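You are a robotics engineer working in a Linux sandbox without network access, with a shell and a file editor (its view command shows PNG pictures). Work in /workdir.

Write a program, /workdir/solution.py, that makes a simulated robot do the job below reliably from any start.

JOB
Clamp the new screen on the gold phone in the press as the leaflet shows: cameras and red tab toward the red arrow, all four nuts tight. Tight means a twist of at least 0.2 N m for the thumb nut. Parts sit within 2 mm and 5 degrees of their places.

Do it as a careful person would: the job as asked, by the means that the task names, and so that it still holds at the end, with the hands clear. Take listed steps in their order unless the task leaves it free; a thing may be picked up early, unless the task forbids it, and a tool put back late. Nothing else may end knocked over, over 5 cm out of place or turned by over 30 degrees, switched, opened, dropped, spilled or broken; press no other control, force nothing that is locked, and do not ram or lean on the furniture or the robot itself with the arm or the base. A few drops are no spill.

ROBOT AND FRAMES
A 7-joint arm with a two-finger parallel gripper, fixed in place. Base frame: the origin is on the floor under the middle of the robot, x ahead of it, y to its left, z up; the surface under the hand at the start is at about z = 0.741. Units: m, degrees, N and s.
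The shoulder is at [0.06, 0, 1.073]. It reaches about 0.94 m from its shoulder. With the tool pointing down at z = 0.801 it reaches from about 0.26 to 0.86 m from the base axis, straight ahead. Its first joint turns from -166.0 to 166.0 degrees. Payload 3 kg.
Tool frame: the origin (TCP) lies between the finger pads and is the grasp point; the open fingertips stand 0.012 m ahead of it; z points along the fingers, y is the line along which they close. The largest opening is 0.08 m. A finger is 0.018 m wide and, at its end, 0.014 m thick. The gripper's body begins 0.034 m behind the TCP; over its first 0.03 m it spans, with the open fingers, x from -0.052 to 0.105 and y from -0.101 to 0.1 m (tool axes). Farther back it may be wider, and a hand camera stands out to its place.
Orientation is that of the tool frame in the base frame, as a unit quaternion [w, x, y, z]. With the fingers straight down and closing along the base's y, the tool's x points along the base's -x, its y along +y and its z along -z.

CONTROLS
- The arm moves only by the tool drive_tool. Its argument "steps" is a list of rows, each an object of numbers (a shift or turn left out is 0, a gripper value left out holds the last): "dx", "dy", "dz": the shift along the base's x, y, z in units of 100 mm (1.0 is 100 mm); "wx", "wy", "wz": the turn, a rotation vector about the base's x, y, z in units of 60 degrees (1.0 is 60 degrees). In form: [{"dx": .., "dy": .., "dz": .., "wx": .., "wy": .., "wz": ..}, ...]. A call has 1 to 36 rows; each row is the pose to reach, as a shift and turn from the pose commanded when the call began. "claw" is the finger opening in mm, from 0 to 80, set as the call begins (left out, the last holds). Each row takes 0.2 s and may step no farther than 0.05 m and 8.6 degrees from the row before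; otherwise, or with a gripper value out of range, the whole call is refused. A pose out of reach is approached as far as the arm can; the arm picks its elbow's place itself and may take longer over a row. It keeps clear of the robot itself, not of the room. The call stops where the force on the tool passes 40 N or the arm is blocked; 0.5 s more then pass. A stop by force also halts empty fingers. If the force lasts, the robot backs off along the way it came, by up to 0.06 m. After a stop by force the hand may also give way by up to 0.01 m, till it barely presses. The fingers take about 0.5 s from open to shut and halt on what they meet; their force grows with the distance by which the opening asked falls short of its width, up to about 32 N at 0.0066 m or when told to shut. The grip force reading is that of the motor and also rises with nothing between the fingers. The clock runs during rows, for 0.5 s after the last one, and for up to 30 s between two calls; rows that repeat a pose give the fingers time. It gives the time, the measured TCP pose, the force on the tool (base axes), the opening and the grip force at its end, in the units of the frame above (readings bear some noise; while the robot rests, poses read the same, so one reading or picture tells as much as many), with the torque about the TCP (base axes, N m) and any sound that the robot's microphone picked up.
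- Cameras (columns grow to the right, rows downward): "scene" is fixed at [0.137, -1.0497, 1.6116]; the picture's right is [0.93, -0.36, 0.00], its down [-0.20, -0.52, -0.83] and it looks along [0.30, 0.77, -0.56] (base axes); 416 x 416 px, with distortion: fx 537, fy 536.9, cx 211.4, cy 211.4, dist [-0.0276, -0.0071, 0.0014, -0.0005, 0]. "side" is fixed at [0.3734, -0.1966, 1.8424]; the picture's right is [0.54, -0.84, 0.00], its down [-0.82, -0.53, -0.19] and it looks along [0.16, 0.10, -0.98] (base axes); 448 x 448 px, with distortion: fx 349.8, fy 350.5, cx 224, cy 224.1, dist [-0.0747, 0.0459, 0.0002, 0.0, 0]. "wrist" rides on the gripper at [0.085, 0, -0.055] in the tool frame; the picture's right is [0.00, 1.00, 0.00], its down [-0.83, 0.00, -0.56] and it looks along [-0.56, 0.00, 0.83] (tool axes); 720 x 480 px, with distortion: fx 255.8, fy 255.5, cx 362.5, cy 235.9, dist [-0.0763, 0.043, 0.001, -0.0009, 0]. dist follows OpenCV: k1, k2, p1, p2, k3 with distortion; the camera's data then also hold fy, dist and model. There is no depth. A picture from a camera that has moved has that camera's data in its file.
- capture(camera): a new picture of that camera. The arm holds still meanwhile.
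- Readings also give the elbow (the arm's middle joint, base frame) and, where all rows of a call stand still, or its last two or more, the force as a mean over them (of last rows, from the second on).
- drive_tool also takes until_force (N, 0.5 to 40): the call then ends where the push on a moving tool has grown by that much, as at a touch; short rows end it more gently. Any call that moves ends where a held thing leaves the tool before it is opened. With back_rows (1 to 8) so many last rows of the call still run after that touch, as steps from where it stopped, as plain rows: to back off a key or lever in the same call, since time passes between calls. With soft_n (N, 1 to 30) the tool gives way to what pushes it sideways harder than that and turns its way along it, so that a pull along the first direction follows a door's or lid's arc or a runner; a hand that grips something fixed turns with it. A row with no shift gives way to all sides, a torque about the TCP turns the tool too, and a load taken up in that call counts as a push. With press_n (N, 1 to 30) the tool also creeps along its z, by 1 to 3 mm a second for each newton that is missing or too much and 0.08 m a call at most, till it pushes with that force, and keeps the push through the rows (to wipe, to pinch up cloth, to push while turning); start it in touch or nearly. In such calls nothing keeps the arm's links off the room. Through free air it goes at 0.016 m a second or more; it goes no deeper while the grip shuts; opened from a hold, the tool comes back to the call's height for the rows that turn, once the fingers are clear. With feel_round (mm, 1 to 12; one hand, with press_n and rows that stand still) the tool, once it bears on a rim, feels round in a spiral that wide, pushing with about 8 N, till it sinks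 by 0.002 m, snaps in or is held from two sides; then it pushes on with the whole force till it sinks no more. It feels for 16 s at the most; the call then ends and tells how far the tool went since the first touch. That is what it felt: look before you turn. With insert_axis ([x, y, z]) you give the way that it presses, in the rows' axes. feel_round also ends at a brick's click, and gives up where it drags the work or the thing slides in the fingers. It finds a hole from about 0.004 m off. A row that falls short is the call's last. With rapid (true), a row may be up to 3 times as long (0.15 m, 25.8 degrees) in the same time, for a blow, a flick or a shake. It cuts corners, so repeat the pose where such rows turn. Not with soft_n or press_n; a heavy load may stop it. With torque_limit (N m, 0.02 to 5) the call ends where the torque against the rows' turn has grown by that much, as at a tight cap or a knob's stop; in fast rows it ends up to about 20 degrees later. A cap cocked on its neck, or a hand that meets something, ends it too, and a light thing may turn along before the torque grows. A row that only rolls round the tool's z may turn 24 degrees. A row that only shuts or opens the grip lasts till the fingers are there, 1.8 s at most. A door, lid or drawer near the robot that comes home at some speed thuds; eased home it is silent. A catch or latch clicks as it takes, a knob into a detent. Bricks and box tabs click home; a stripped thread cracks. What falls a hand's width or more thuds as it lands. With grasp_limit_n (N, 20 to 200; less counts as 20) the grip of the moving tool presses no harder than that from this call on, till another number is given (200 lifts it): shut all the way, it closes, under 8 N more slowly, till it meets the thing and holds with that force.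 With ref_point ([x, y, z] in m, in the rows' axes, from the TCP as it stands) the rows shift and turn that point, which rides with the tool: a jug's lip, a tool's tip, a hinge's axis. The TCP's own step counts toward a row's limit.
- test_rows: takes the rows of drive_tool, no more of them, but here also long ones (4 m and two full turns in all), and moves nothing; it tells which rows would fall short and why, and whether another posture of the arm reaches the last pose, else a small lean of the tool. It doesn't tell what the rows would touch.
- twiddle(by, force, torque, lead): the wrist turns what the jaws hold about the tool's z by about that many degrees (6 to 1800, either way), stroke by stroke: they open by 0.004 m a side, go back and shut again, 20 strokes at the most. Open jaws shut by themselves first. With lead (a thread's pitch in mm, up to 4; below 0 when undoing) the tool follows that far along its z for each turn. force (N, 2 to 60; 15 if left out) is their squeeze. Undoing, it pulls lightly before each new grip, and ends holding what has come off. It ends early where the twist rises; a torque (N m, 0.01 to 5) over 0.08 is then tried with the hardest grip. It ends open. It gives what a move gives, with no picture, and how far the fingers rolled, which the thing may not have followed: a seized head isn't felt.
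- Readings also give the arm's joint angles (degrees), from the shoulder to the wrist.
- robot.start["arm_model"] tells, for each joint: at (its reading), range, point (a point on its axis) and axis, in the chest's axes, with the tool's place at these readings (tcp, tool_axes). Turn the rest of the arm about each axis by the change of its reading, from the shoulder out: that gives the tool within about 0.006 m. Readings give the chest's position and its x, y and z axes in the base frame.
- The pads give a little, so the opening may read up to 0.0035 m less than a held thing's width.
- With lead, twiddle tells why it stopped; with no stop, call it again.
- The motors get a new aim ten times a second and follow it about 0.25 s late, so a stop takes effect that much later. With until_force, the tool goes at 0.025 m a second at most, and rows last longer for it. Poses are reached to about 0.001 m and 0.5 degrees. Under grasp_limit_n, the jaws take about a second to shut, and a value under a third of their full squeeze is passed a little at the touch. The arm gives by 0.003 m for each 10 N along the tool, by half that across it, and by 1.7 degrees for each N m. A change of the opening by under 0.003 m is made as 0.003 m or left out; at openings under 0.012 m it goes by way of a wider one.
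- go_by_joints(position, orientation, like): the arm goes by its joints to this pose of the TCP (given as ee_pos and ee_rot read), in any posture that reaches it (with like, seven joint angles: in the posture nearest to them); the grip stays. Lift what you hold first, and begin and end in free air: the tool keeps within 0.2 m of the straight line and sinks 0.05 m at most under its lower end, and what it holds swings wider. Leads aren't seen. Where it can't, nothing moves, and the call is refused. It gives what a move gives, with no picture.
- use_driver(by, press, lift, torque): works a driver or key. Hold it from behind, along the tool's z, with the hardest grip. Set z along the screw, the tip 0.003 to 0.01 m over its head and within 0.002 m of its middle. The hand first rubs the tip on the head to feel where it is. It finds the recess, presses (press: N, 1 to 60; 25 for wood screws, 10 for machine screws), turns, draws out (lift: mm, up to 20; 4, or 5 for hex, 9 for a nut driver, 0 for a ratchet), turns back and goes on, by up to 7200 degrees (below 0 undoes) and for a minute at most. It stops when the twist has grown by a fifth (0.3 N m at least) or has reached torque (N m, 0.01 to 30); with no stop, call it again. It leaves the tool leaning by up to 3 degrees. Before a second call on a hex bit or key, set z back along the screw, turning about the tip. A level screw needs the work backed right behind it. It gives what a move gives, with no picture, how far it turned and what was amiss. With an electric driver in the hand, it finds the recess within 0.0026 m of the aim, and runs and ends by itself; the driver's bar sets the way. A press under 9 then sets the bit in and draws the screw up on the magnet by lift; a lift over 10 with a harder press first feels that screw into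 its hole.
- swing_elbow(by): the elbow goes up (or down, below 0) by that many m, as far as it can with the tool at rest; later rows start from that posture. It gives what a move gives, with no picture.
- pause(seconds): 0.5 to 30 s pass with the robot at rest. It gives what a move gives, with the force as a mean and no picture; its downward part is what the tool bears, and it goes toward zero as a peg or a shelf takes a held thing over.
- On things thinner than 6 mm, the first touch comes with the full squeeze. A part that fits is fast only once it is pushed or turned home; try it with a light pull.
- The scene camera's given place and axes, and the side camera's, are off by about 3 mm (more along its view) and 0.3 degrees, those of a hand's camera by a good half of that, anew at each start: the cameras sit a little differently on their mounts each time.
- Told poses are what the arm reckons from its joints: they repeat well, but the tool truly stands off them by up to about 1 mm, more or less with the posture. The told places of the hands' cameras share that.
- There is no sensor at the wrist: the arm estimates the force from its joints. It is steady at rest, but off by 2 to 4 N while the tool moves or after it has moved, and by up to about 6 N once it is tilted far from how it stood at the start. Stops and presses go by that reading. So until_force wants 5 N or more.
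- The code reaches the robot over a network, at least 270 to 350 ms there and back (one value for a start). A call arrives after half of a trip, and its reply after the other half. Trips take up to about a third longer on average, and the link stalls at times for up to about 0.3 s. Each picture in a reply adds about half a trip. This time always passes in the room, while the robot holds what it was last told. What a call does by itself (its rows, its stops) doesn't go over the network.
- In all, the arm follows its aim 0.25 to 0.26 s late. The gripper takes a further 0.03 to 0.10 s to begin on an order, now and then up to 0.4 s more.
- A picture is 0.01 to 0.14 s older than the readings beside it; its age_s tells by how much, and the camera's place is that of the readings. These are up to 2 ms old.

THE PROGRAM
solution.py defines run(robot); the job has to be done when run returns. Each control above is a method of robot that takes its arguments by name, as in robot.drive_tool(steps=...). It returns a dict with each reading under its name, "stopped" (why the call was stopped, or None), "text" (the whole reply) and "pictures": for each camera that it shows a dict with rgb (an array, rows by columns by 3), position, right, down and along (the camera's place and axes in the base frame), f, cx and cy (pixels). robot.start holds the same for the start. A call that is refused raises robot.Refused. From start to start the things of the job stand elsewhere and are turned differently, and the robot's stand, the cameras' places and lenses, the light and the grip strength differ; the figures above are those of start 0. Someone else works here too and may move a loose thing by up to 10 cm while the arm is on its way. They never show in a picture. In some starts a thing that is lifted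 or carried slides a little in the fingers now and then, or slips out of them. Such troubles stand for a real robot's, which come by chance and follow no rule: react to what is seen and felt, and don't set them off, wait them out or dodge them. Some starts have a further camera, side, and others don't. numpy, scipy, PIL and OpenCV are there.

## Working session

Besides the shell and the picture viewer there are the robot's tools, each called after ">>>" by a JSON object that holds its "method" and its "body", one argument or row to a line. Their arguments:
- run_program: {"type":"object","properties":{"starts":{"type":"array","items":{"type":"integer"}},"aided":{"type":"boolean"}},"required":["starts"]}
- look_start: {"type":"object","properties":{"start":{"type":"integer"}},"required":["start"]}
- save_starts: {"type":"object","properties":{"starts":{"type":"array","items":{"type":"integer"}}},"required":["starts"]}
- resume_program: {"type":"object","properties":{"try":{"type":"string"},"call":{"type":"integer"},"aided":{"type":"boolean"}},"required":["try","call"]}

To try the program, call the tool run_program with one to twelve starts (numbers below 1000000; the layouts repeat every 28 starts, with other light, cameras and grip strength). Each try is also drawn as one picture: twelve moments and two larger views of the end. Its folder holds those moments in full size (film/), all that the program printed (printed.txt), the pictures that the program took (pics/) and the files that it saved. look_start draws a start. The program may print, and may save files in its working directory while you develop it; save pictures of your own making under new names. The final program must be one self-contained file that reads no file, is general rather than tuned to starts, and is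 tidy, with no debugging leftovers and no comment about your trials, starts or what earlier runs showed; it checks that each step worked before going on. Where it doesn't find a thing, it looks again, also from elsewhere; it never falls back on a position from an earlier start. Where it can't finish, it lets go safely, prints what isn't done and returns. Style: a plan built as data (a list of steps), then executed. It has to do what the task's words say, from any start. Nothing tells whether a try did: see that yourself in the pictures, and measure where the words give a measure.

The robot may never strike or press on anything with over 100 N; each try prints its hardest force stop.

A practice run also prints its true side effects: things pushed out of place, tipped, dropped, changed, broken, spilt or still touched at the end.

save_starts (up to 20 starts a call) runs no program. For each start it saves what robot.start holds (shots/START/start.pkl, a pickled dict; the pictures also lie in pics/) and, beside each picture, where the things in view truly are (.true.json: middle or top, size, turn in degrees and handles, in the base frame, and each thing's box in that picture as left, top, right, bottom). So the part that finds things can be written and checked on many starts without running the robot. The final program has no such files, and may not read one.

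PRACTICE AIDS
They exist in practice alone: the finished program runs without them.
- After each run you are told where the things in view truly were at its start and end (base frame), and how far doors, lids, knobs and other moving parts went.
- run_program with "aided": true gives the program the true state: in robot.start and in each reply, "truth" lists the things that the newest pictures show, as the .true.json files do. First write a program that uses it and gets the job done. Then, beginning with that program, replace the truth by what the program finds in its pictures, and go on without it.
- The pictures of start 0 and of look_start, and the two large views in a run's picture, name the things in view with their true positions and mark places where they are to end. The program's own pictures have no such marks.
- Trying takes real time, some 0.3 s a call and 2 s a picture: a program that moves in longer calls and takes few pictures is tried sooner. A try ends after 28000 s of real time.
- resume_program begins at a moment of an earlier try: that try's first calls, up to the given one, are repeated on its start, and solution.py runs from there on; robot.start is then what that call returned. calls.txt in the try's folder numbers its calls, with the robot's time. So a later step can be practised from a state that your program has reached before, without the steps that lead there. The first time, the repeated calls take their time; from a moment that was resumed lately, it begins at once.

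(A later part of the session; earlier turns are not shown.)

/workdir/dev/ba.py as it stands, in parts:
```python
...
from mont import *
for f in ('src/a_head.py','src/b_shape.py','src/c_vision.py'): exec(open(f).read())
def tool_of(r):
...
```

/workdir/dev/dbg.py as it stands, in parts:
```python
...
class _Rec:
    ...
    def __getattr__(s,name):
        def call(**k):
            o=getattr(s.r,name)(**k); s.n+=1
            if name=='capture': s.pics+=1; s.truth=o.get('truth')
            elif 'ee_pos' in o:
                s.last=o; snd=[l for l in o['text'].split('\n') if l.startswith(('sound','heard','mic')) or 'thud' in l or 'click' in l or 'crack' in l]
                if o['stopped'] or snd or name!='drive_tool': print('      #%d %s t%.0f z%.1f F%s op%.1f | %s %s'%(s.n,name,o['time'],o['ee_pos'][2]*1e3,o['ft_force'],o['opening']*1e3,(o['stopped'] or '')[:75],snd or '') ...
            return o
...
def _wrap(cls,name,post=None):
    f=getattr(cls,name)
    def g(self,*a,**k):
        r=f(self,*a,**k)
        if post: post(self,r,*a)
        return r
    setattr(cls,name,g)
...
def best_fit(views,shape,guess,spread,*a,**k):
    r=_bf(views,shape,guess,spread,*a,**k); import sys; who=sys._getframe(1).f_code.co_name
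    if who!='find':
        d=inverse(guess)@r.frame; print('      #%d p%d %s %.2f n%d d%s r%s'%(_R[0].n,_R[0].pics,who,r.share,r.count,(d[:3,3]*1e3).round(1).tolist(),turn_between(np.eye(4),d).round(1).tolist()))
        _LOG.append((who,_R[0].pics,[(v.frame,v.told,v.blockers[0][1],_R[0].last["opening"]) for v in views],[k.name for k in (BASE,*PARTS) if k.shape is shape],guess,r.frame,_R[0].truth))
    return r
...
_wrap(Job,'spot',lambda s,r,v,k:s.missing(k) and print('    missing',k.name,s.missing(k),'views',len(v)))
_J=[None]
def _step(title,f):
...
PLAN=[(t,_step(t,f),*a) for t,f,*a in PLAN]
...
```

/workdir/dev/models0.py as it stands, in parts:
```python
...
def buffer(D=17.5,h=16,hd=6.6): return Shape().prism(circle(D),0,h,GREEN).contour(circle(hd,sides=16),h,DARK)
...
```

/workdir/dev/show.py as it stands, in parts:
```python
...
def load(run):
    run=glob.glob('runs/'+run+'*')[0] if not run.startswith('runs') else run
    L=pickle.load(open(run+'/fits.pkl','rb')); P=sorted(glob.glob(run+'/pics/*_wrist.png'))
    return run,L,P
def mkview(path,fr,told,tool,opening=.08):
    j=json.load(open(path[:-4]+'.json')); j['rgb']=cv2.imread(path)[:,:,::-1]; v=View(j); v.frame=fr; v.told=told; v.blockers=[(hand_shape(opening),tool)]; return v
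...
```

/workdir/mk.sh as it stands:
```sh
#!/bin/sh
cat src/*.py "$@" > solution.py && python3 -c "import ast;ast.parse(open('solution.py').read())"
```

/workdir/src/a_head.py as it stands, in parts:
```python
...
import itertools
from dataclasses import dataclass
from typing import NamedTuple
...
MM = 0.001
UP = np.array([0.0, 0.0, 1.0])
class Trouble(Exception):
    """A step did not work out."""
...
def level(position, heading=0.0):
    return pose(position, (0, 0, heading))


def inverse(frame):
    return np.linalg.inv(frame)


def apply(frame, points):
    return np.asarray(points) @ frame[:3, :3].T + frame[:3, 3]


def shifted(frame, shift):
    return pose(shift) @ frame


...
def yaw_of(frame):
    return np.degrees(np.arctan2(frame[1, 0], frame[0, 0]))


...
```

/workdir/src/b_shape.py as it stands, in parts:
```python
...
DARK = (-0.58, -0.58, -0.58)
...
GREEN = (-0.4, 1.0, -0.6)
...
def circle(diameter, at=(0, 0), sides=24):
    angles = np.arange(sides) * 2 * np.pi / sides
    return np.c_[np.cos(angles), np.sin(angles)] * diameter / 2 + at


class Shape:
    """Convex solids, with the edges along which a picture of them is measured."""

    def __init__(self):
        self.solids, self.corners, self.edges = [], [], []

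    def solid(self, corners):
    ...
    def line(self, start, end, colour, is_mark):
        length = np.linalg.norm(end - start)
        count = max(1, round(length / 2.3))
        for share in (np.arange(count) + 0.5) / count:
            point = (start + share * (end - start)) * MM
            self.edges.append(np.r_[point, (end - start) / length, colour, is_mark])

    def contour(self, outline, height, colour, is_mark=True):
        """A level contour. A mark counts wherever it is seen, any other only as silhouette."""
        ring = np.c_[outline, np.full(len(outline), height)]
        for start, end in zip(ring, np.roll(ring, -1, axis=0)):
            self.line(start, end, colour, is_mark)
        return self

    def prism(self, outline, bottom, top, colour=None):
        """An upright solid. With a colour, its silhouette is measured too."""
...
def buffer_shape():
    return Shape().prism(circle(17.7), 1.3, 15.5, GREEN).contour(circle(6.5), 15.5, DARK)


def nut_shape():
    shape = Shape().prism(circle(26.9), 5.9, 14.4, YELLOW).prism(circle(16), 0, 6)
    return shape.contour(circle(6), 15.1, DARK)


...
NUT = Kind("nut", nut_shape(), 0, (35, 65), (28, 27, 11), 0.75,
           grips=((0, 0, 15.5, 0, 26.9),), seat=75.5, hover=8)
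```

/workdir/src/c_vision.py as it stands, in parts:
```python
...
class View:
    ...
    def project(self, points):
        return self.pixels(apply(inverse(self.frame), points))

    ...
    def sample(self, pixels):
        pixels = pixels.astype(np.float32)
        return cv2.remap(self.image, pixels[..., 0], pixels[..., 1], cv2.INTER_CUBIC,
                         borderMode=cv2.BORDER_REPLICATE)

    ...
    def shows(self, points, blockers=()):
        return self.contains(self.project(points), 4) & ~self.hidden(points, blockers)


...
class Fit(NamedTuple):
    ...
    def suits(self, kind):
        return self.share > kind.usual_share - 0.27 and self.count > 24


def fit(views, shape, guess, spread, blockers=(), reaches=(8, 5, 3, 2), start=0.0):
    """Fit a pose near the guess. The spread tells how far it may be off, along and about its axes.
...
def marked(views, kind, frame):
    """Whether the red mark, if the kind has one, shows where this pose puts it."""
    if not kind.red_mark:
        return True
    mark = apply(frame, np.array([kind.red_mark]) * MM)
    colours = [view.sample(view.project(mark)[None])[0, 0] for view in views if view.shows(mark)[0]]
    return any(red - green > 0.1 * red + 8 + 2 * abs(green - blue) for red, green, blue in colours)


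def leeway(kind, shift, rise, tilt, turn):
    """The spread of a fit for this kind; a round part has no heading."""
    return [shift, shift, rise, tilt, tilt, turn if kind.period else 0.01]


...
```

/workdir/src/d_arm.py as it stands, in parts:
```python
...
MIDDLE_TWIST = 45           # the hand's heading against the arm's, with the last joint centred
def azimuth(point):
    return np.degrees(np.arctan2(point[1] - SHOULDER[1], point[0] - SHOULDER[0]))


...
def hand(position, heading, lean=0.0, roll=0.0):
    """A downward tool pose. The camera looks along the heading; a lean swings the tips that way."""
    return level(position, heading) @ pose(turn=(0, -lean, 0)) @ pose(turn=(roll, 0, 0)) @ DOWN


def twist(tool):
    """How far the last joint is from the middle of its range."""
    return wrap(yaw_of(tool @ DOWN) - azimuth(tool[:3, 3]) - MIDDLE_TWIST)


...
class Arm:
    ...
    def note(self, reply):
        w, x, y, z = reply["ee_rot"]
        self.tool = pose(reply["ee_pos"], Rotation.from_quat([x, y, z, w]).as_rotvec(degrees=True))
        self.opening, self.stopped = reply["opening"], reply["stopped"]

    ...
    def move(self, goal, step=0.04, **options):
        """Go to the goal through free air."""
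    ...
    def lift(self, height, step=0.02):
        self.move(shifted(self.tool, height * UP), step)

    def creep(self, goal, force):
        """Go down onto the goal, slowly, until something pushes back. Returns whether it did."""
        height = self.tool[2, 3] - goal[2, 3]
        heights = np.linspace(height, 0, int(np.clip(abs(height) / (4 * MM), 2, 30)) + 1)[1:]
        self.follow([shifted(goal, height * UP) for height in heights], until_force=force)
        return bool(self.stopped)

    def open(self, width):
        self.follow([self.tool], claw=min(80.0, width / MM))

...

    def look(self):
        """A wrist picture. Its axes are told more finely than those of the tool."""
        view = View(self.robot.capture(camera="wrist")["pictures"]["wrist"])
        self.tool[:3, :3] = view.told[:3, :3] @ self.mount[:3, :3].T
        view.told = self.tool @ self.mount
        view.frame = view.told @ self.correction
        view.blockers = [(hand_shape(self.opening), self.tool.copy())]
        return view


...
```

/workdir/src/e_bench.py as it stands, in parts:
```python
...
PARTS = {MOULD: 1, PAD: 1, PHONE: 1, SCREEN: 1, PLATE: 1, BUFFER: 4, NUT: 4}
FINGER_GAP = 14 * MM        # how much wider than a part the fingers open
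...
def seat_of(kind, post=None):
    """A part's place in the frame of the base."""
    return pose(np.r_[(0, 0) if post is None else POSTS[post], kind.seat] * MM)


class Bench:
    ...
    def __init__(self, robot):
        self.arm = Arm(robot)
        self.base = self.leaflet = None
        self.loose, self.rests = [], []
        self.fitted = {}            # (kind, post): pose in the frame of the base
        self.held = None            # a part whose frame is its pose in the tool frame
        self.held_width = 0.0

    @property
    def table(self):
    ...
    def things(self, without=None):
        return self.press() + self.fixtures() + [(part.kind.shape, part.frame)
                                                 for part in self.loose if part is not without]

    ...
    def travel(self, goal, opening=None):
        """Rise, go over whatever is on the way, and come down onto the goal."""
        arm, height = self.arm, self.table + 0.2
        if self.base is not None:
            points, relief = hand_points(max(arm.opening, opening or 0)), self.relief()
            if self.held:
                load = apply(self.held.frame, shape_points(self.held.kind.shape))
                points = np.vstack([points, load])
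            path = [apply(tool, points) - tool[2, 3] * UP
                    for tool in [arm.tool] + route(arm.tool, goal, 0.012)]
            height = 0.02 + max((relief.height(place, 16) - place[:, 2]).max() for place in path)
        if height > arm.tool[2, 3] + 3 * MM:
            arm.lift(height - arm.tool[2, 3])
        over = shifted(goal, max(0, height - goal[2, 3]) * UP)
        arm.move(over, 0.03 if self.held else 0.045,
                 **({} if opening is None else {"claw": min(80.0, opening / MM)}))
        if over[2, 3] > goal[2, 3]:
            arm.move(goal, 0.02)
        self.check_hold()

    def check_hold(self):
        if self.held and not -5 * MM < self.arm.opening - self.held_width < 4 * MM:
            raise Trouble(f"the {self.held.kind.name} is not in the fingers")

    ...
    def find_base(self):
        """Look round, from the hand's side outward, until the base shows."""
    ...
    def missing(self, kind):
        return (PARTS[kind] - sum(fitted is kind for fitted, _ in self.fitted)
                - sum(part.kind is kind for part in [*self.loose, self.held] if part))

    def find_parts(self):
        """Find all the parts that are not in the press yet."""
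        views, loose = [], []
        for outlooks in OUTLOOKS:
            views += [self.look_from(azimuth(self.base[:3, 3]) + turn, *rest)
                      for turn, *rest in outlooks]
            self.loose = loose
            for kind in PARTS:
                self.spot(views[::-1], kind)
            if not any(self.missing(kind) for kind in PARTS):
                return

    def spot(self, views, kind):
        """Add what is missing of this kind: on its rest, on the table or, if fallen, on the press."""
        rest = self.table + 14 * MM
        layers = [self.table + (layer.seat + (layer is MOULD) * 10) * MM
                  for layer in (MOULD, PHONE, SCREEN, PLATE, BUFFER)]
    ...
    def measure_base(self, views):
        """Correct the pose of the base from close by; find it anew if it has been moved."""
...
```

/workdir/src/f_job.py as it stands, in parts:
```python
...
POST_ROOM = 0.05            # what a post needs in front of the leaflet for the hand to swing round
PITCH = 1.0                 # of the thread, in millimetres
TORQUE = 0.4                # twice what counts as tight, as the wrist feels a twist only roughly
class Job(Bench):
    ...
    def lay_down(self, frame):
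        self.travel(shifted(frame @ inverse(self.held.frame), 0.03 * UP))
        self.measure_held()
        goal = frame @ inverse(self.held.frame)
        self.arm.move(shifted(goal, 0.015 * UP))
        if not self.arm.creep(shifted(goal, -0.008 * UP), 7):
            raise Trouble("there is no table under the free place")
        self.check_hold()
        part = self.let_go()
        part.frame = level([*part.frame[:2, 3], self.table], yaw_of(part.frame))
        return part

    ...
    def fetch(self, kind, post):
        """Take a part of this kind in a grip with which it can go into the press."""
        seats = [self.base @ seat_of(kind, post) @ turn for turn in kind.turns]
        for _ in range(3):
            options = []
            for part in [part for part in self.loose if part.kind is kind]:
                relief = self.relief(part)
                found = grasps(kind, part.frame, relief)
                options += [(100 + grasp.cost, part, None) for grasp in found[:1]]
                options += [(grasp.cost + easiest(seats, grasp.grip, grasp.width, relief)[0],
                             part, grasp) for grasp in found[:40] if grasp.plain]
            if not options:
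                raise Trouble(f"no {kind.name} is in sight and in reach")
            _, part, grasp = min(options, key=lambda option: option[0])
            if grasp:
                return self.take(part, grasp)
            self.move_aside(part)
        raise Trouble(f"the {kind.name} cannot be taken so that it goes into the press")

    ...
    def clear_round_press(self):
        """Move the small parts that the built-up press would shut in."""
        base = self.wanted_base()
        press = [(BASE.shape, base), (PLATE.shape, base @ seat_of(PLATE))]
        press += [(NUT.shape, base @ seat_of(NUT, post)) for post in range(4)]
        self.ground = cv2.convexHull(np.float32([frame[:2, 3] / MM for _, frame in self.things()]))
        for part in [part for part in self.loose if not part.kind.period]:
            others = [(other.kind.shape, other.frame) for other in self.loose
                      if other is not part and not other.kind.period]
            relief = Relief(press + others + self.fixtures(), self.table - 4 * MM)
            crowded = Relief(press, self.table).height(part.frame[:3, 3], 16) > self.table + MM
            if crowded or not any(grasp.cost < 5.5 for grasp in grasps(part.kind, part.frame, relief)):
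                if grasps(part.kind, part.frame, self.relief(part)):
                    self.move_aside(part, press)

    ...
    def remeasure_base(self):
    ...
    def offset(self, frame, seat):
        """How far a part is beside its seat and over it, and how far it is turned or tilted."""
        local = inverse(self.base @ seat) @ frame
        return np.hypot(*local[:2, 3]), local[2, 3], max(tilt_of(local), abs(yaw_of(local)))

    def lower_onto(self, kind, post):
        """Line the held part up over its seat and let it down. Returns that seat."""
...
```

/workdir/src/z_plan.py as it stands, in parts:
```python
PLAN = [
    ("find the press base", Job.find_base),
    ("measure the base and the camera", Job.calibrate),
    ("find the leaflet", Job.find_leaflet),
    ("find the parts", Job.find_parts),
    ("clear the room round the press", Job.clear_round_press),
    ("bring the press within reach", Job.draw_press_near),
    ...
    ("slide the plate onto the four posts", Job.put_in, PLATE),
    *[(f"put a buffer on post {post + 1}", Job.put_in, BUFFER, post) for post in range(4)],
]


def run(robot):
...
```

```bash
cd /workdir && python3 -c "
import json
d=json.load(open('shots/19/pics/000_scene.true.json'))
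print(d.keys())
for t in d['things'][:1]+[t for t in d['things'] if t['name']=='thumb nut'][:1]: print(t)
print({k:v for k,v in d.items() if k!='things'})
"; tail -5 runs/009_start19/calls.txt | cut -c1-300
```

```text
dict_keys(['time_s', 'things'])
{'name': 'press base', 'centre': [0.649, 0.081, 0.78], 'size': [0.18, 0.124, 0.077], 'yaw': -90.0, 'tilt': 0, 'foot_top_z': [0.742, 0.819], 'box': [153, 157, 231, 216]}
{'name': 'thumb nut', 'centre': [0.49, -0.034, 0.749], 'size': [0.027, 0.026, 0.015], 'yaw': 52.0, 'tilt': 0, 'foot_top_z': [0.742, 0.757], 'box': [235, 249, 247, 263]}
{'time_s': 0.0}
293 452.6 s drive_tool
294 454.0 s drive_tool
295 455.2 s drive_tool
296 455.6 s capture
297 457.3 s drive_tool
```

```bash
cd /workdir && python3 - <<'EOF'
import re
def sub(path, old, new):
    s=open(path).read(); assert s.count(old)==1,(path,old,s.count(old)); open(path,'w').write(s.replace(old,new))
sub('src/c_vision.py','''    mark = apply(frame, np.array([kind.red_mark]) * MM)
    colours = [view.sample(view.project(mark)[None])[0, 0] for view in views if view.shows(mark)[0]]
    return any(red - green > 0.1 * red + 8 + 2 * abs(green - blue) for red, green, blue in colours)
''','''    points = apply(frame, (kind.red_mark + np.outer((-7, 0, 7), (0, 1, 0))) * MM)
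    colours = [colour for view in views
               for colour in view.sample(view.project(points)[None])[0, view.shows(points)]]
    return any(red - green > 0.1 * red + 8 + 2 * abs(green - blue) for red, green, blue in colours)
''')
sub('src/d_arm.py','''    def look(self):
        """A wrist picture.''','''    def twiddle(self, angle, pitch, torque):
        """Screw down by the angle, or until the twist reaches the torque. Returns whether it did."""
        for _ in range(5):
            reply = self.robot.twiddle(by=float(angle), force=25, torque=torque, lead=pitch)
            self.note(reply)
            angle -= reply["fingers rolled"]
            if self.stopped or angle < 30:
                break
        return "rose to the torque" in (self.stopped or "")

    def look(self):
        """A wrist picture.''')
sub('src/e_bench.py','''        self.base = self.leaflet = None
''','''        self.base = self.leaflet = None
        self.ground = None          # the outline of the place where the parts were found
''')
sub('src/e_bench.py','''            if not any(self.missing(kind) for kind in PARTS):
                return

    def spot''','''            if not any(self.missing(kind) for kind in PARTS):
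                break
        if self.ground is None:
            places = [self.base] + [part.frame for part in self.loose]
            self.ground = cv2.convexHull(np.float32([frame[:2, 3] / MM for frame in places]))

    def spot''')
sub('src/f_job.py','''        self.ground = cv2.convexHull(np.float32([frame[:2, 3] / MM for _, frame in self.things()]))
''','')
sub('src/f_job.py','''        seats = [self.base @ seat_of(kind, post) @ turn for turn in kind.turns]
        _, seat = easiest''','''        seats = [self.base @ seat_of(kind, post) @ turn for turn in kind.turns]
        if kind is NUT:
            seats = [seat for seat in seats if twist(seat @ inverse(self.held.frame)) > 80]
        _, seat = easiest''')
open('src/f_job.py','a').write('''    # The nuts --------------------------------------------------------------------------------

    def measure_nut(self, post):
        """Look at the nut on a post and note its height."""
        seat = self.fitted.pop((NUT, post))
        result = best_fit([self.look()], NUT.shape, self.base @ seat, leeway(NUT, 0.5, 2, 0.1, 0),
                          self.things(), NUT.usual_share)
        beside, over, _ = self.offset(result.frame, seat)
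        if not result.suits(NUT) or beside > 2 * MM:
            raise Trouble("the nut is not on its post")
        self.fitted[NUT, post] = shifted(seat, over * UP)
        return seat[2, 3] + over

    def screw_on(self, post):
        """Start a nut on its thread without letting go, then run it down to just over the buffer."""
        arm = self.arm
        self.fetch(NUT, post)
        seat = self.lower_onto(NUT, post)
        start = twist(arm.tool) + 110
        arm.move(shifted(arm.tool @ level((0, 0, 0), start), -start / 360 * PITCH * MM * UP))
        arm.twiddle(FREE_TURNS * 360 - start, PITCH, TORQUE)
        self.held, self.fitted[NUT, post] = None, shifted(seat, -FREE_TURNS * PITCH * MM * UP)
        arm.lift(0.025, 0.01)
        self.measure_nut(post)

    def turn_nut(self, post, angle):
        """Take hold of the nut on a post and turn it on. Returns whether it became tight."""
        _, _, height, _, width = NUT.grips[0]

        def tool():
            place = apply(self.base @ self.fitted[NUT, post], height * MM * UP)
            return hand(place, azimuth(place) + MIDDLE_TWIST + 60)

        self.travel(shifted(tool(), 0.03 * UP), width * MM + FINGER_GAP)
        self.measure_base([self.look()])
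        self.measure_nut(post)
        self.arm.move(shifted(tool(), 0.015 * UP))
        if self.arm.creep(tool(), 9):
            raise Trouble("the hand met something on its way down to a nut")
        tight = self.arm.twiddle(angle, PITCH, TORQUE)
        self.arm.lift(0.025, 0.01)
        return tight

    def tighten(self):
        """Go over the nuts crosswise, half a turn at a time, until all four are tight in one round."""
        for _ in range(10):
            if all([self.turn_nut(post, 200) for post in range(4)]):
                return
        raise Trouble("the nuts do not become tight")


''')
s=open('src/f_job.py').read().replace('''post)


    # The nuts''','''post)

    # The nuts''').replace('''PITCH = 1.0 ''','''FREE_TURNS = 5.2            # that a nut makes before it meets its buffer
PITCH = 1.0 '''); open('src/f_job.py','w').write(s)
sub('src/z_plan.py',''' for post in range(4)],
''',''' for post in range(4)],
    *[(f"screw a nut onto post {post + 1}", Job.screw_on, post) for post in range(4)],
    ("tighten the four nuts crosswise", Job.tighten),
''')
sub('dev/dbg.py',"(o['stopped'] or '')[:75],snd or ''))","(o['stopped'] or '')[:75],snd or ''),*([k,o.get('fingers rolled'),o['joint angles'][2::4]] if name=='twiddle' else []))")
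sub('dev/dbg.py',"_J=[None]","""_wrap(Job,'measure_nut',lambda s,r,p:print('    nut',p,'%.1f'%(r*1e3),[(t['name'][:9],t['foot_top_z'][0],t['tilt']) for t in _R[0].truth or [] if t['name'] in('thumb nut','pressure plate') and t['centre'][2]>.79]))
_J=[None]""")
EOF
./mk.sh dev/dbg.py
```

```text
(no output)
```

>>> {"method": "run_program", "body": {
  "starts": [19],
  "aided": true
}}

```text
start 19: the program ran to its end; ended at 80 s after 43 calls; force stops 0; side effects: press buffer is still touched; picture: runs/013_start19/film.png
truly, at the start (base frame, m): press base middle [0.649, 0.081, 0.78], turned -90.0 degrees; phone mould middle [0.738, 0.275, 0.755], turned -87.0 degrees; opened gold phone middle [0.487, 0.308, 0.76], turned -121.0 degrees; new screen middle [0.611, 0.277, 0.757], turned -79.0 degrees; pressure pad middle [0.593, -0.286, 0.747], turned 21.0 degrees; pressure plate middle [0.698, -0.144, 0.755], turned -84.0 degrees; rubber buffer middle [0.421, 0.206, 0.748], turned 14.0 degrees; rubber buffer middle [0.555, 0.024, 0.75], turned -174.0 degrees; rubber buffer middle [0.381, -0.02, 0.748], turned -147.0 degrees; rubber buffer middle [0.512, 0.096, 0.75], turned -100.0 degrees; thumb nut middle [0.49, -0.034, 0.749], turned 52.0 degrees; thumb nut middle [0.548, 0.166, 0.749], turned 173.0 degrees; thumb nut middle [0.406, -0.16, 0.747], turned 166.0 degrees; thumb nut middle [0.583, -0.057, 0.749], turned 68.0 degrees; phone rest middle [0.487, 0.308, 0.749], turned -121.0 degrees; screen rest middle [0.611, 0.277, 0.749], turned -79.0 degrees
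truly, at the end (base frame, m): press base middle [0.649, 0.081, 0.78], turned -90.0 degrees; phone mould middle [0.738, 0.275, 0.755], turned -87.0 degrees; opened gold phone middle [0.487, 0.308, 0.76], turned -121.0 degrees; new screen middle [0.611, 0.277, 0.757], turned -79.0 degrees; pressure pad middle [0.593, -0.286, 0.747], turned 21.0 degrees; pressure plate middle [0.698, -0.144, 0.755], turned -84.0 degrees; rubber buffer middle [0.421, 0.206, 0.748], turned 14.0 degrees; rubber buffer middle [0.492, 0.044, 0.781], turned 68.0 degrees; rubber buffer middle [0.381, -0.02, 0.748], turned -147.0 degrees; rubber buffer middle [0.512, 0.096, 0.75], turned -100.0 degrees; thumb nut middle [0.49, -0.034, 0.749], turned 52.0 degrees; thumb nut middle [0.548, 0.166, 0.749], turned 173.0 degrees; thumb nut middle [0.406, -0.16, 0.747], turned 166.0 degrees; thumb nut middle [0.583, -0.057, 0.749], turned 68.0 degrees; screen rest middle [0.611, 0.277, 0.749], turned -79.0 degrees; phone rest middle [0.487, 0.308, 0.749], turned -121.0 degrees
Traceback (most recent call last):
<run_path>.Trouble: the buffer does not sit right in the fingers | last: == #32 t46 cpu13 clear the room round the press
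```

```bash
cd /workdir && cat runs/013_start19/debug.txt | head -20; python3 dev/show.py 013 -1f -1 -2f -2
```

```text
== #0 t0 cpu1 find the press base
== #6 t7 cpu1 measure the base and the camera
      #16 p8 calibrate 0.98 n1220 d[-2.4, 0.4, -0.5] r[-0.0, 0.0, 0.3]
== #16 t24 cpu1 find the leaflet
== #20 t29 cpu2 find the parts
== #32 t46 cpu13 clear the room round the press
      #35 p17 take 0.90 n55 d[0.7, 0.5, 0.0] r[0.0, 0.0, 0.0]
    took buffer cost 2.7 grip [0.0, 0.0, 15.5] tilt 0 twist 110 r 0.497 op 15.6
      #43 p18 measure_held 0.61 n22 d[0.7, 0.0, 0.1] r[-0.0, 0.4, -0.0]
Traceback (most recent call last):
  File "solution.py", line 1386, in run
    try: _run(_R[0])
         ~~~~^^^^^^^
  File "solution.py", line 1338, in run
    action(job, *arguments)
    ~~~~~~^^^^^^^^^^^^^^^^^
  File "solution.py", line 1379, in g
    _J[0]=job; print('== #%d t%.0f cpu%.0f %s'%(_R[0].n,_R[0].last['time'],_tm.process_time(),title)); return f(job,*a)
                                                                                                              ~^^^^^^^^
  File "solution.py", line 1169, in clear_round_press
```

View /workdir/view/a.png

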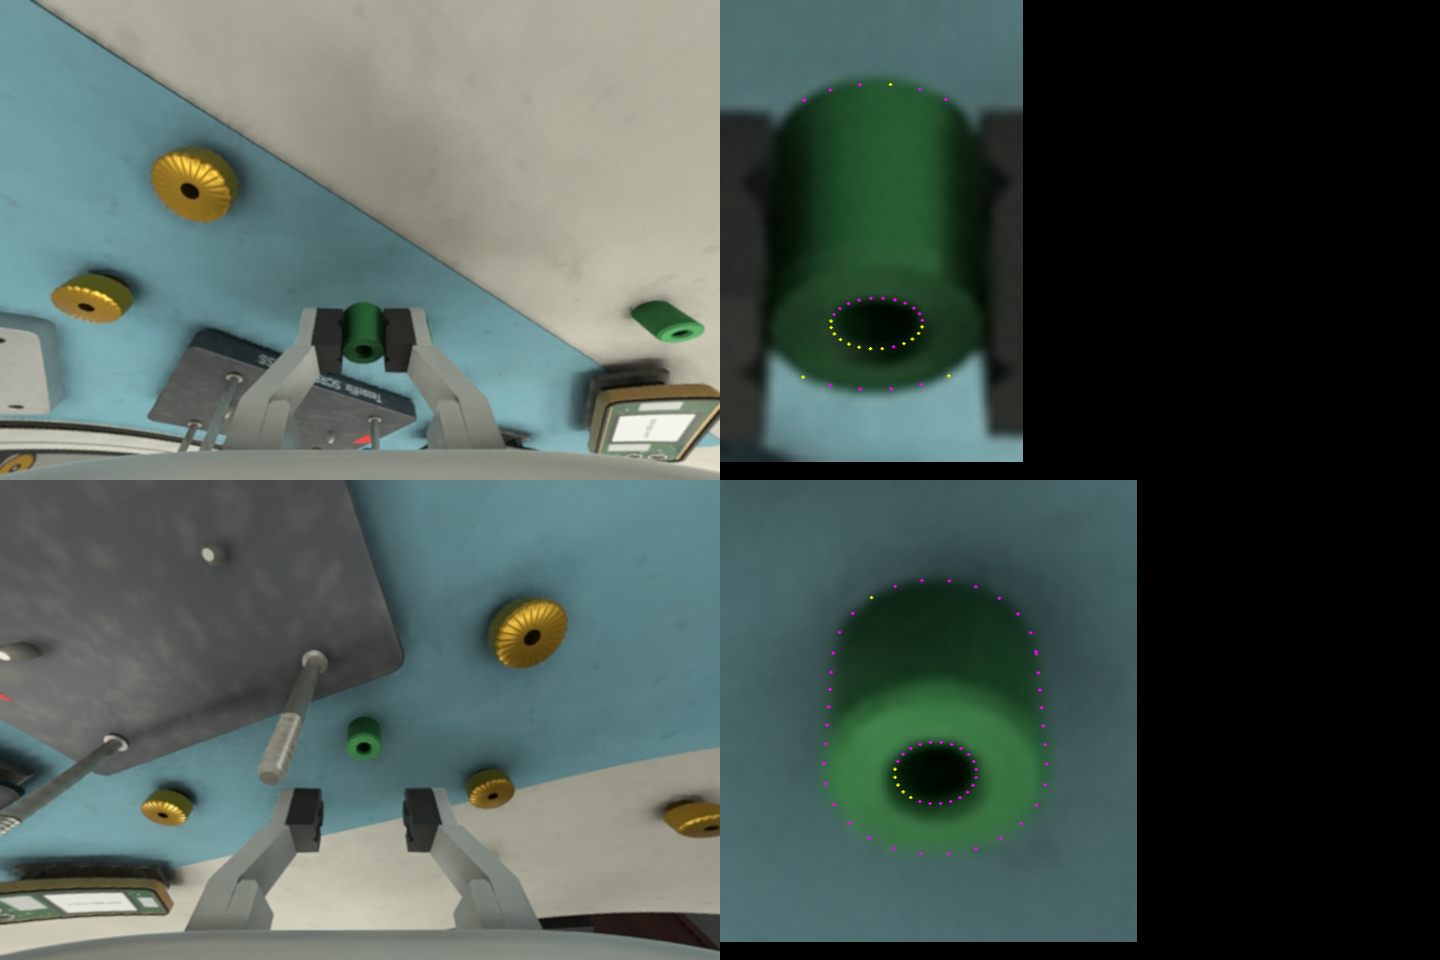

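```bash
cd /workdir && python3 - <<'EOF'
def sub(path, old, new):
    s=open(path).read(); assert s.count(old)==1,(path,old,s.count(old)); open(path,'w').write(s.replace(old,new))
sub('src/b_shape.py','''    def __init__(self):
        self.solids, self.corners, self.edges = [], [], []
''','''    def __init__(self, spacing=2.3):
        self.solids, self.corners, self.edges, self.spacing = [], [], [], spacing
''')
sub('src/b_shape.py','round(length / 2.3)','round(length / self.spacing)')
sub('src/b_shape.py','''    return Shape().prism(circle(17.7), 1.3, 15.5, GREEN).contour(circle(6.5), 15.5, DARK)''','''    return Shape(1).prism(circle(17.7), 1.3, 15.5, GREEN).contour(circle(7.2, sides=16), 15.8, DARK)''')
sub('src/b_shape.py','''shape = Shape().prism(circle(26.9)''','''shape = Shape(1.5).prism(circle(26.9)''')
EOF
cat > dev/sub.py <<'EOF'
def sub(path, old, new):
    s=open(path).read(); assert s.count(old)==1,(path,old,s.count(old)); open(path,'w').write(s.replace(old,new))
EOF
cat > dev/t12.py <<'EOF'
import sys; sys.argv=['x']; __name__='x'; exec(open('dev/show.py').read())
D=[]
for r in ('012','013'):
    run,L,P=load(r)
    for who,n,vs,names,guess,res,truth in L:
        if names==['buffer']: D.append((who,mkview(P[n],*vs[0][:3],.016 if who=='measure_held' else .032),guess,res))
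for d,h in itertools.product((6.5,7,7.4,7.8),(15,15.5,16,16.5)):
    S=Shape(1).prism(circle(17.7), 1.3, 15.5, GREEN).contour(circle(d,sides=16), h, DARK)
    print(d,h,[('%.2f'%f.share,int(f.count)) for f in (fit([v],S,res,[2,1,.5,.1,1,.01],reaches=(4,3,2)) for who,v,g,res in D)])
EOF
python3 dev/t12.py
```

```text
6.5 15 [('1.00', 95), ('0.79', 19), ('0.96', 90), ('0.75', 18)]
6.5 15.5 [('1.00', 97), ('0.82', 33), ('0.92', 88), ('0.80', 32)]
6.5 16 [('0.99', 97), ('0.65', 26), ('0.86', 83), ('0.65', 26)]
6.5 16.5 [('0.87', 85), ('0.67', 26), ('0.82', 79), ('0.69', 27)]
7 15 [('0.96', 91), ('0.79', 19), ('0.93', 87), ('0.75', 18)]
7 15.5 [('0.98', 94), ('0.69', 27), ('0.93', 89), ('0.74', 28)]
7 16 [('0.94', 92), ('0.60', 24), ('0.85', 82), ('0.65', 26)]
7 16.5 [('0.95', 93), ('0.68', 27), ('0.85', 82), ('0.70', 28)]
7.4 15 [('0.94', 90), ('0.79', 19), ('0.87', 83), ('0.75', 18)]
7.4 15.5 [('0.93', 88), ('0.71', 27), ('0.91', 86), ('0.74', 29)]
7.4 16 [('0.92', 88), ('0.68', 27), ('0.89', 85), ('0.65', 26)]
7.4 16.5 [('0.96', 94), ('0.72', 29), ('0.95', 91), ('0.70', 28)]
7.8 15 [('0.78', 87), ('0.79', 19), ('0.77', 85), ('0.75', 18)]
7.8 15.5 [('0.86', 95), ('0.46', 26), ('0.89', 98), ('0.45', 25)]
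7.8 16 [('0.92', 102), ('0.67', 37), ('0.95', 105), ('0.64', 36)]
7.8 16.5 [('0.91', 103), ('0.80', 44), ('0.93', 104), ('0.73', 41)]
```

```bash
cd /workdir && python3 - <<'EOF'
exec(open('dev/sub.py').read())
sub('src/b_shape.py','contour(circle(7.2, sides=16), 15.8, DARK)','contour(circle(6.5, sides=16), 15.5, DARK)')
sub('src/c_vision.py','self.count > 24','self.count > 20')
EOF
./mk.sh dev/dbg.py
```

```text
(no output)
```

>>> {"method": "run_program", "body": {
  "starts": [19],
  "aided": true
}}

```text
start 19: the program ran to its end; ended at 113 s after 67 calls; force stops 0; side effects: none; picture: runs/014_start19/film.png
truly, at the start (base frame, m): press base middle [0.649, 0.081, 0.78], turned -90.0 degrees; phone mould middle [0.738, 0.275, 0.755], turned -87.0 degrees; opened gold phone middle [0.487, 0.308, 0.76], turned -121.0 degrees; new screen middle [0.611, 0.277, 0.757], turned -79.0 degrees; pressure pad middle [0.593, -0.286, 0.747], turned 21.0 degrees; pressure plate middle [0.698, -0.144, 0.755], turned -84.0 degrees; rubber buffer middle [0.421, 0.206, 0.748], turned 14.0 degrees; rubber buffer middle [0.555, 0.024, 0.75], turned -174.0 degrees; rubber buffer middle [0.381, -0.02, 0.748], turned -147.0 degrees; rubber buffer middle [0.512, 0.096, 0.75], turned -100.0 degrees; thumb nut middle [0.49, -0.034, 0.749], turned 52.0 degrees; thumb nut middle [0.548, 0.166, 0.749], turned 173.0 degrees; thumb nut middle [0.406, -0.16, 0.747], turned 166.0 degrees; thumb nut middle [0.583, -0.057, 0.749], turned 68.0 degrees; phone rest middle [0.487, 0.308, 0.749], turned -121.0 degrees; screen rest middle [0.611, 0.277, 0.749], turned -79.0 degrees
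truly, at the end (base frame, m): press base middle [0.649, 0.081, 0.78], turned -90.0 degrees; phone mould middle [0.738, 0.274, 0.755], turned -90.0 degrees; opened gold phone middle [0.487, 0.308, 0.76], turned -121.0 degrees; new screen middle [0.611, 0.277, 0.757], turned -79.0 degrees; pressure pad middle [0.593, -0.286, 0.747], turned 21.0 degrees; pressure plate middle [0.698, -0.144, 0.755], turned -84.0 degrees; rubber buffer middle [0.421, 0.206, 0.748], turned 14.0 degrees; rubber buffer middle [0.492, 0.044, 0.75], turned -172.0 degrees; rubber buffer middle [0.381, -0.02, 0.748], turned -147.0 degrees; rubber buffer middle [0.512, 0.096, 0.75], turned -100.0 degrees; thumb nut middle [0.49, -0.034, 0.749], turned 52.0 degrees; thumb nut middle [0.548, 0.166, 0.749], turned 173.0 degrees; thumb nut middle [0.406, -0.16, 0.747], turned 166.0 degrees; thumb nut middle [0.583, -0.057, 0.749], turned 68.0 degrees; screen rest middle [0.611, 0.277, 0.749], turned -79.0 degrees; leaflet middle [0.892, 0.065, 0.873], turned -90.0 degrees
Traceback (most recent call last):
<run_path>.Trouble: the arm was stopped (stopped in row 4: the held thing left the tool; the commanded pose is now the measured one) | last: == #58 t96 cpu14 set the mould on the two pins
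```

```bash
cd /workdir && grep -v '^  File\|^    [~^]' runs/014_start19/debug.txt | head -30; tail -5 runs/014_start19/calls.txt
```

```text
== #0 t0 cpu1 find the press base
== #6 t7 cpu1 measure the base and the camera
      #16 p8 calibrate 0.97 n1247 d[-2.6, -0.3, -0.5] r[-0.0, 0.0, 0.3]
== #16 t23 cpu1 find the leaflet
== #20 t29 cpu2 find the parts
    missing nut 1 views 6
== #44 t73 cpu13 clear the room round the press
      #46 p23 take 0.98 n94 d[-0.7, 0.5, 0.1] r[-0.0, -0.0, 0.0]
    took buffer cost 2.0 grip [0.0, 0.0, 15.5] tilt 0 twist -15 r 0.496 op 15.6
      #54 p24 measure_held 0.90 n36 d[0.7, 0.0, 0.1] r[-0.0, 0.3, -0.0]
      #56 drive_tool t93 z756.1 F[-2.6, 1.2, 6.8] op15.6 | stopped in row 5: the force on the tool changed by as much as was asked; th 
    laid [492.4, 44.4, 740.5] y35.8 t0.0
== #58 t96 cpu14 bring the press within reach
== #58 t96 cpu14 set the mould on the two pins
      #62 p25 take 0.93 n286 d[-1.1, 0.2, 0.6] r[-0.0, -0.2, 0.1]
    took mould cost 7.7 grip [12.0, 0.0, 15.5] tilt 16 twist 26 r 0.735 op 43.4
      #67 drive_tool t113 z850.4 F[-0.2, 0.7, 0.0] op0.0 | stopped in row 4: the held thing left the tool; the commanded pose is now t 
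Traceback (most recent call last):
<run_path>.Trouble: the arm was stopped (stopped in row 4: the held thing left the tool; the commanded pose is now the measured one)
63 105.4 s drive_tool
64 107.6 s drive_tool
65 109.7 s drive_tool
66 111.3 s drive_tool
67 112.9 s drive_tool
```

View /workdir/runs/014_start19/film.png

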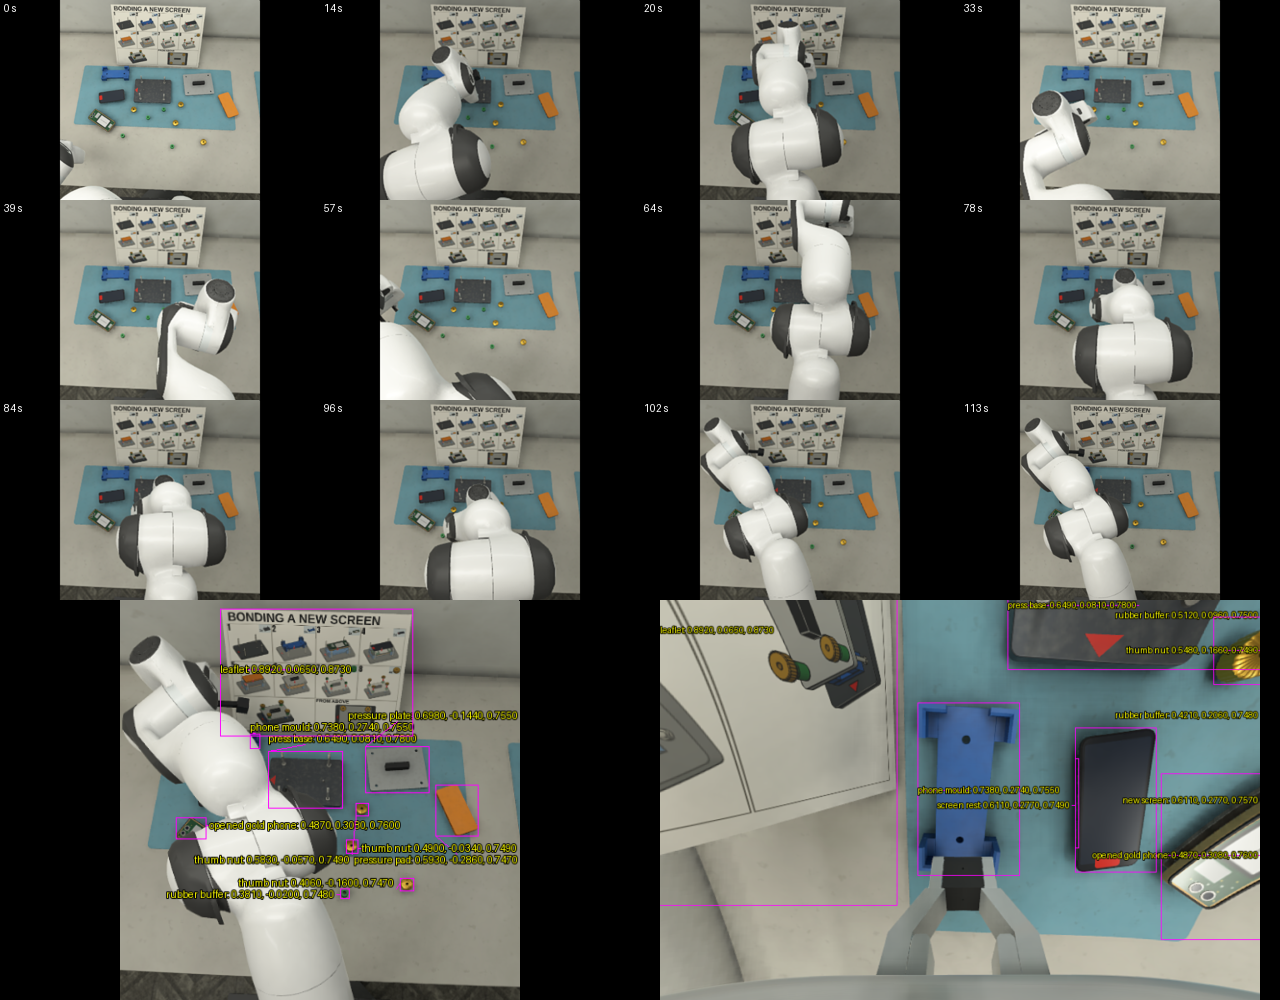

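```bash
cd /workdir && python3 - <<'EOF'
exec(open('dev/sub.py').read())
sub('src/e_bench.py','''    def check_hold(self):
        if self.held and not -5 * MM < self.arm.opening - self.held_width < 4 * MM:
''','''    def holds(self):
        return self.held is not None and -5 * MM < self.arm.opening - self.held_width < 4 * MM

    def check_hold(self):
        if self.held and not self.holds():
''')
sub('src/e_bench.py','''        self.held_width = 0.0
''','''        self.held_width = 0.0
        self.taken_from = None      # where the held part lay
''')
sub('src/f_job.py','''        self.check_hold()
        arm.lift(0.025, 0.01)

    def measure_held''','''        self.taken_from = part.frame
        self.check_hold()
        arm.lift(0.025, 0.01)

    def measure_held''')
sub('src/f_job.py','''        self.travel(shifted(frame @ inverse(self.held.frame), 0.03 * UP))
        self.measure_held()
''','''        self.travel(shifted(frame @ inverse(self.held.frame), 0.03 * UP))
        with suppress(Trouble):
            self.measure_held()
''')
sub('src/f_job.py','''        part.frame = level([*part.frame[:2, 3], self.table], yaw_of(part.frame))
''','''        part.frame = level([*part.frame[:2, 3], frame[2, 3]], yaw_of(part.frame))
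''')
sub('src/a_head.py','''from dataclasses''','''from contextlib import suppress
from dataclasses''')
sub('src/f_job.py','''        start = twist(arm.tool) + 110
        arm.move(shifted(arm.tool @ level((0, 0, 0), start), -start / 360 * PITCH * MM * UP))
        arm.twiddle(FREE_TURNS * 360 - start, PITCH, TORQUE)
        self.held, self.fitted[NUT, post] = None, shifted(seat, -FREE_TURNS * PITCH * MM * UP)
''','''        start, self.held = twist(arm.tool) + 110, None
        self.fitted[NUT, post] = shifted(seat, -FREE_TURNS * PITCH * MM * UP)
        arm.move(shifted(arm.tool @ level((0, 0, 0), start), -start / 360 * PITCH * MM * UP))
        arm.twiddle(FREE_TURNS * 360 - start, PITCH, TORQUE)
''')
sub('src/f_job.py','''        raise Trouble("the nuts do not become tight")

''','''        raise Trouble("the nuts do not become tight")

    # Getting clear ---------------------------------------------------------------------------

    def withdraw(self):
        """Put back whatever the hand holds, and draw the hand up."""
        if self.holds():
            self.lay_down(self.taken_from)
        self.held = None
        self.arm.open(self.arm.opening + FINGER_GAP)
        self.arm.lift(np.clip(self.table + 0.2 - self.arm.tool[2, 3], 0, 0.1))

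    def recover(self):
        """Get the hand empty and clear, and look at everything again."""
        self.withdraw()
        if self.leaflet is not None:
            try:
                self.remeasure_base()
            except Trouble:
                self.find_base()
                self.remeasure_base()
            self.find_parts()
        elif self.base is not None:
            self.find_base()

''')
s=open('src/z_plan.py').read()
s=s[:s.index('def run')].rstrip()[:-1].rstrip()+'''
    ("take the hand away", Job.withdraw),
]
ATTEMPTS = 5


def run(robot):
    job = Job(robot)
    for number, (title, action, *arguments) in enumerate(PLAN):
        for attempt in range(ATTEMPTS):
            try:
                if attempt:
                    job.recover()
                action(job, *arguments)
                break
            except (Trouble, robot.Refused) as trouble:
                print(f"Trouble with the step '{title}': {trouble}.")
        else:
            with suppress(Trouble, robot.Refused):
                job.withdraw()
            print("Not done: " + "; ".join(step[0] for step in PLAN[number:]) + ".")
            return
    print("The screen is clamped on the phone, and all four nuts are tight.")
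'''
open('src/z_plan.py','w').write(s)
EOF
tail -32 src/z_plan.py; ./mk.sh dev/dbg.py
```

```text
    ("clear the room round the press", Job.clear_round_press),
    ("bring the press within reach", Job.draw_press_near),
    ("set the mould on the two pins", Job.put_in, MOULD),
    ("lay the phone in the mould, cameras toward the arrow", Job.put_in, PHONE),
    ("lay the screen on the phone, red tab toward the arrow", Job.put_in, SCREEN),
    ("lay the pad on the screen", Job.put_in, PAD),
    ("slide the plate onto the four posts", Job.put_in, PLATE),
    *[(f"put a buffer on post {post + 1}", Job.put_in, BUFFER, post) for post in range(4)],
    *[(f"screw a nut onto post {post + 1}", Job.screw_on, post) for post in range(4)],
    ("tighten the four nuts crosswise", Job.tighten),
    ("take the hand away", Job.withdraw),
]
ATTEMPTS = 5


def run(robot):
    job = Job(robot)
    for number, (title, action, *arguments) in enumerate(PLAN):
        for attempt in range(ATTEMPTS):
            try:
                if attempt:
                    job.recover()
                action(job, *arguments)
                break
            except (Trouble, robot.Refused) as trouble:
                print(f"Trouble with the step '{title}': {trouble}.")
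        else:
            with suppress(Trouble, robot.Refused):
                job.withdraw()
            print("Not done: " + "; ".join(step[0] for step in PLAN[number:]) + ".")
            return
    print("The screen is clamped on the phone, and all four nuts are tight.")
```

>>> {"method": "run_program", "body": {
  "starts": [19],
  "aided": true
}}

```text
start 19: the program ran to its end; ended at 671 s after 292 calls; force stops 0; side effects: none; picture: runs/015_start19/film.png
truly, at the start (base frame, m): press base middle [0.649, 0.081, 0.78], turned -90.0 degrees; phone mould middle [0.738, 0.275, 0.755], turned -87.0 degrees; opened gold phone middle [0.487, 0.308, 0.76], turned -121.0 degrees; new screen middle [0.611, 0.277, 0.757], turned -79.0 degrees; pressure pad middle [0.593, -0.286, 0.747], turned 21.0 degrees; pressure plate middle [0.698, -0.144, 0.755], turned -84.0 degrees; rubber buffer middle [0.421, 0.206, 0.748], turned 14.0 degrees; rubber buffer middle [0.555, 0.024, 0.75], turned -174.0 degrees; rubber buffer middle [0.381, -0.02, 0.748], turned -147.0 degrees; rubber buffer middle [0.512, 0.096, 0.75], turned -100.0 degrees; thumb nut middle [0.49, -0.034, 0.749], turned 52.0 degrees; thumb nut middle [0.548, 0.166, 0.749], turned 173.0 degrees; thumb nut middle [0.406, -0.16, 0.747], turned 166.0 degrees; thumb nut middle [0.583, -0.057, 0.749], turned 68.0 degrees; phone rest middle [0.487, 0.308, 0.749], turned -121.0 degrees; screen rest middle [0.611, 0.277, 0.749], turned -79.0 degrees
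truly, at the end (base frame, m): press base middle [0.649, 0.081, 0.78], turned -90.0 degrees; phone mould middle [0.649, 0.081, 0.77], turned -90.0 degrees; opened gold phone middle [0.65, 0.081, 0.771], turned -90.0 degrees; new screen middle [0.575, 0.271, 0.752], turned -79.0 degrees; pressure pad middle [0.593, -0.286, 0.747], turned 21.0 degrees; pressure plate middle [0.698, -0.144, 0.755], turned -84.0 degrees; rubber buffer middle [0.421, 0.206, 0.748], turned 14.0 degrees; rubber buffer middle [0.491, 0.044, 0.75], turned -171.0 degrees; rubber buffer middle [0.381, -0.02, 0.748], turned -147.0 degrees; rubber buffer middle [0.512, 0.096, 0.75], turned -100.0 degrees; thumb nut middle [0.49, -0.034, 0.749], turned 52.0 degrees; thumb nut middle [0.548, 0.166, 0.749], turned 173.0 degrees; thumb nut middle [0.406, -0.16, 0.747], turned 166.0 degrees; thumb nut middle [0.583, -0.057, 0.749], turned 68.0 degrees; leaflet middle [0.892, 0.065, 0.873], turned -90.0 degrees; screen rest middle [0.611, 0.277, 0.749], turned -79.0 degrees
Trouble with the step 'lay the screen on the phone, red tab toward the arrow': the screen does not go onto its seat.
Trouble with the step 'lay the screen on the phone, red tab toward the arrow': the arm was stopped (stopped in row 4: the held thing left the tool; the commande
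Trouble with the step 'lay the screen on the phone, red tab toward the arrow': the screen is not where it was.
Trouble with the step 'lay the screen on the phone, red tab toward the arrow': no screen is in sight and in reach.
Trouble with the step 'lay the screen on the phone, red tab toward the arrow': no screen is in sight and in reach.
Not done: lay the screen on the phone, red tab toward the arrow; lay the pad on the screen; slide the plate onto the four posts; put a buffer on post 1; put a b | last: == #290 t638 cpu301 lay the screen on the phone, red tab toward the arrow
```

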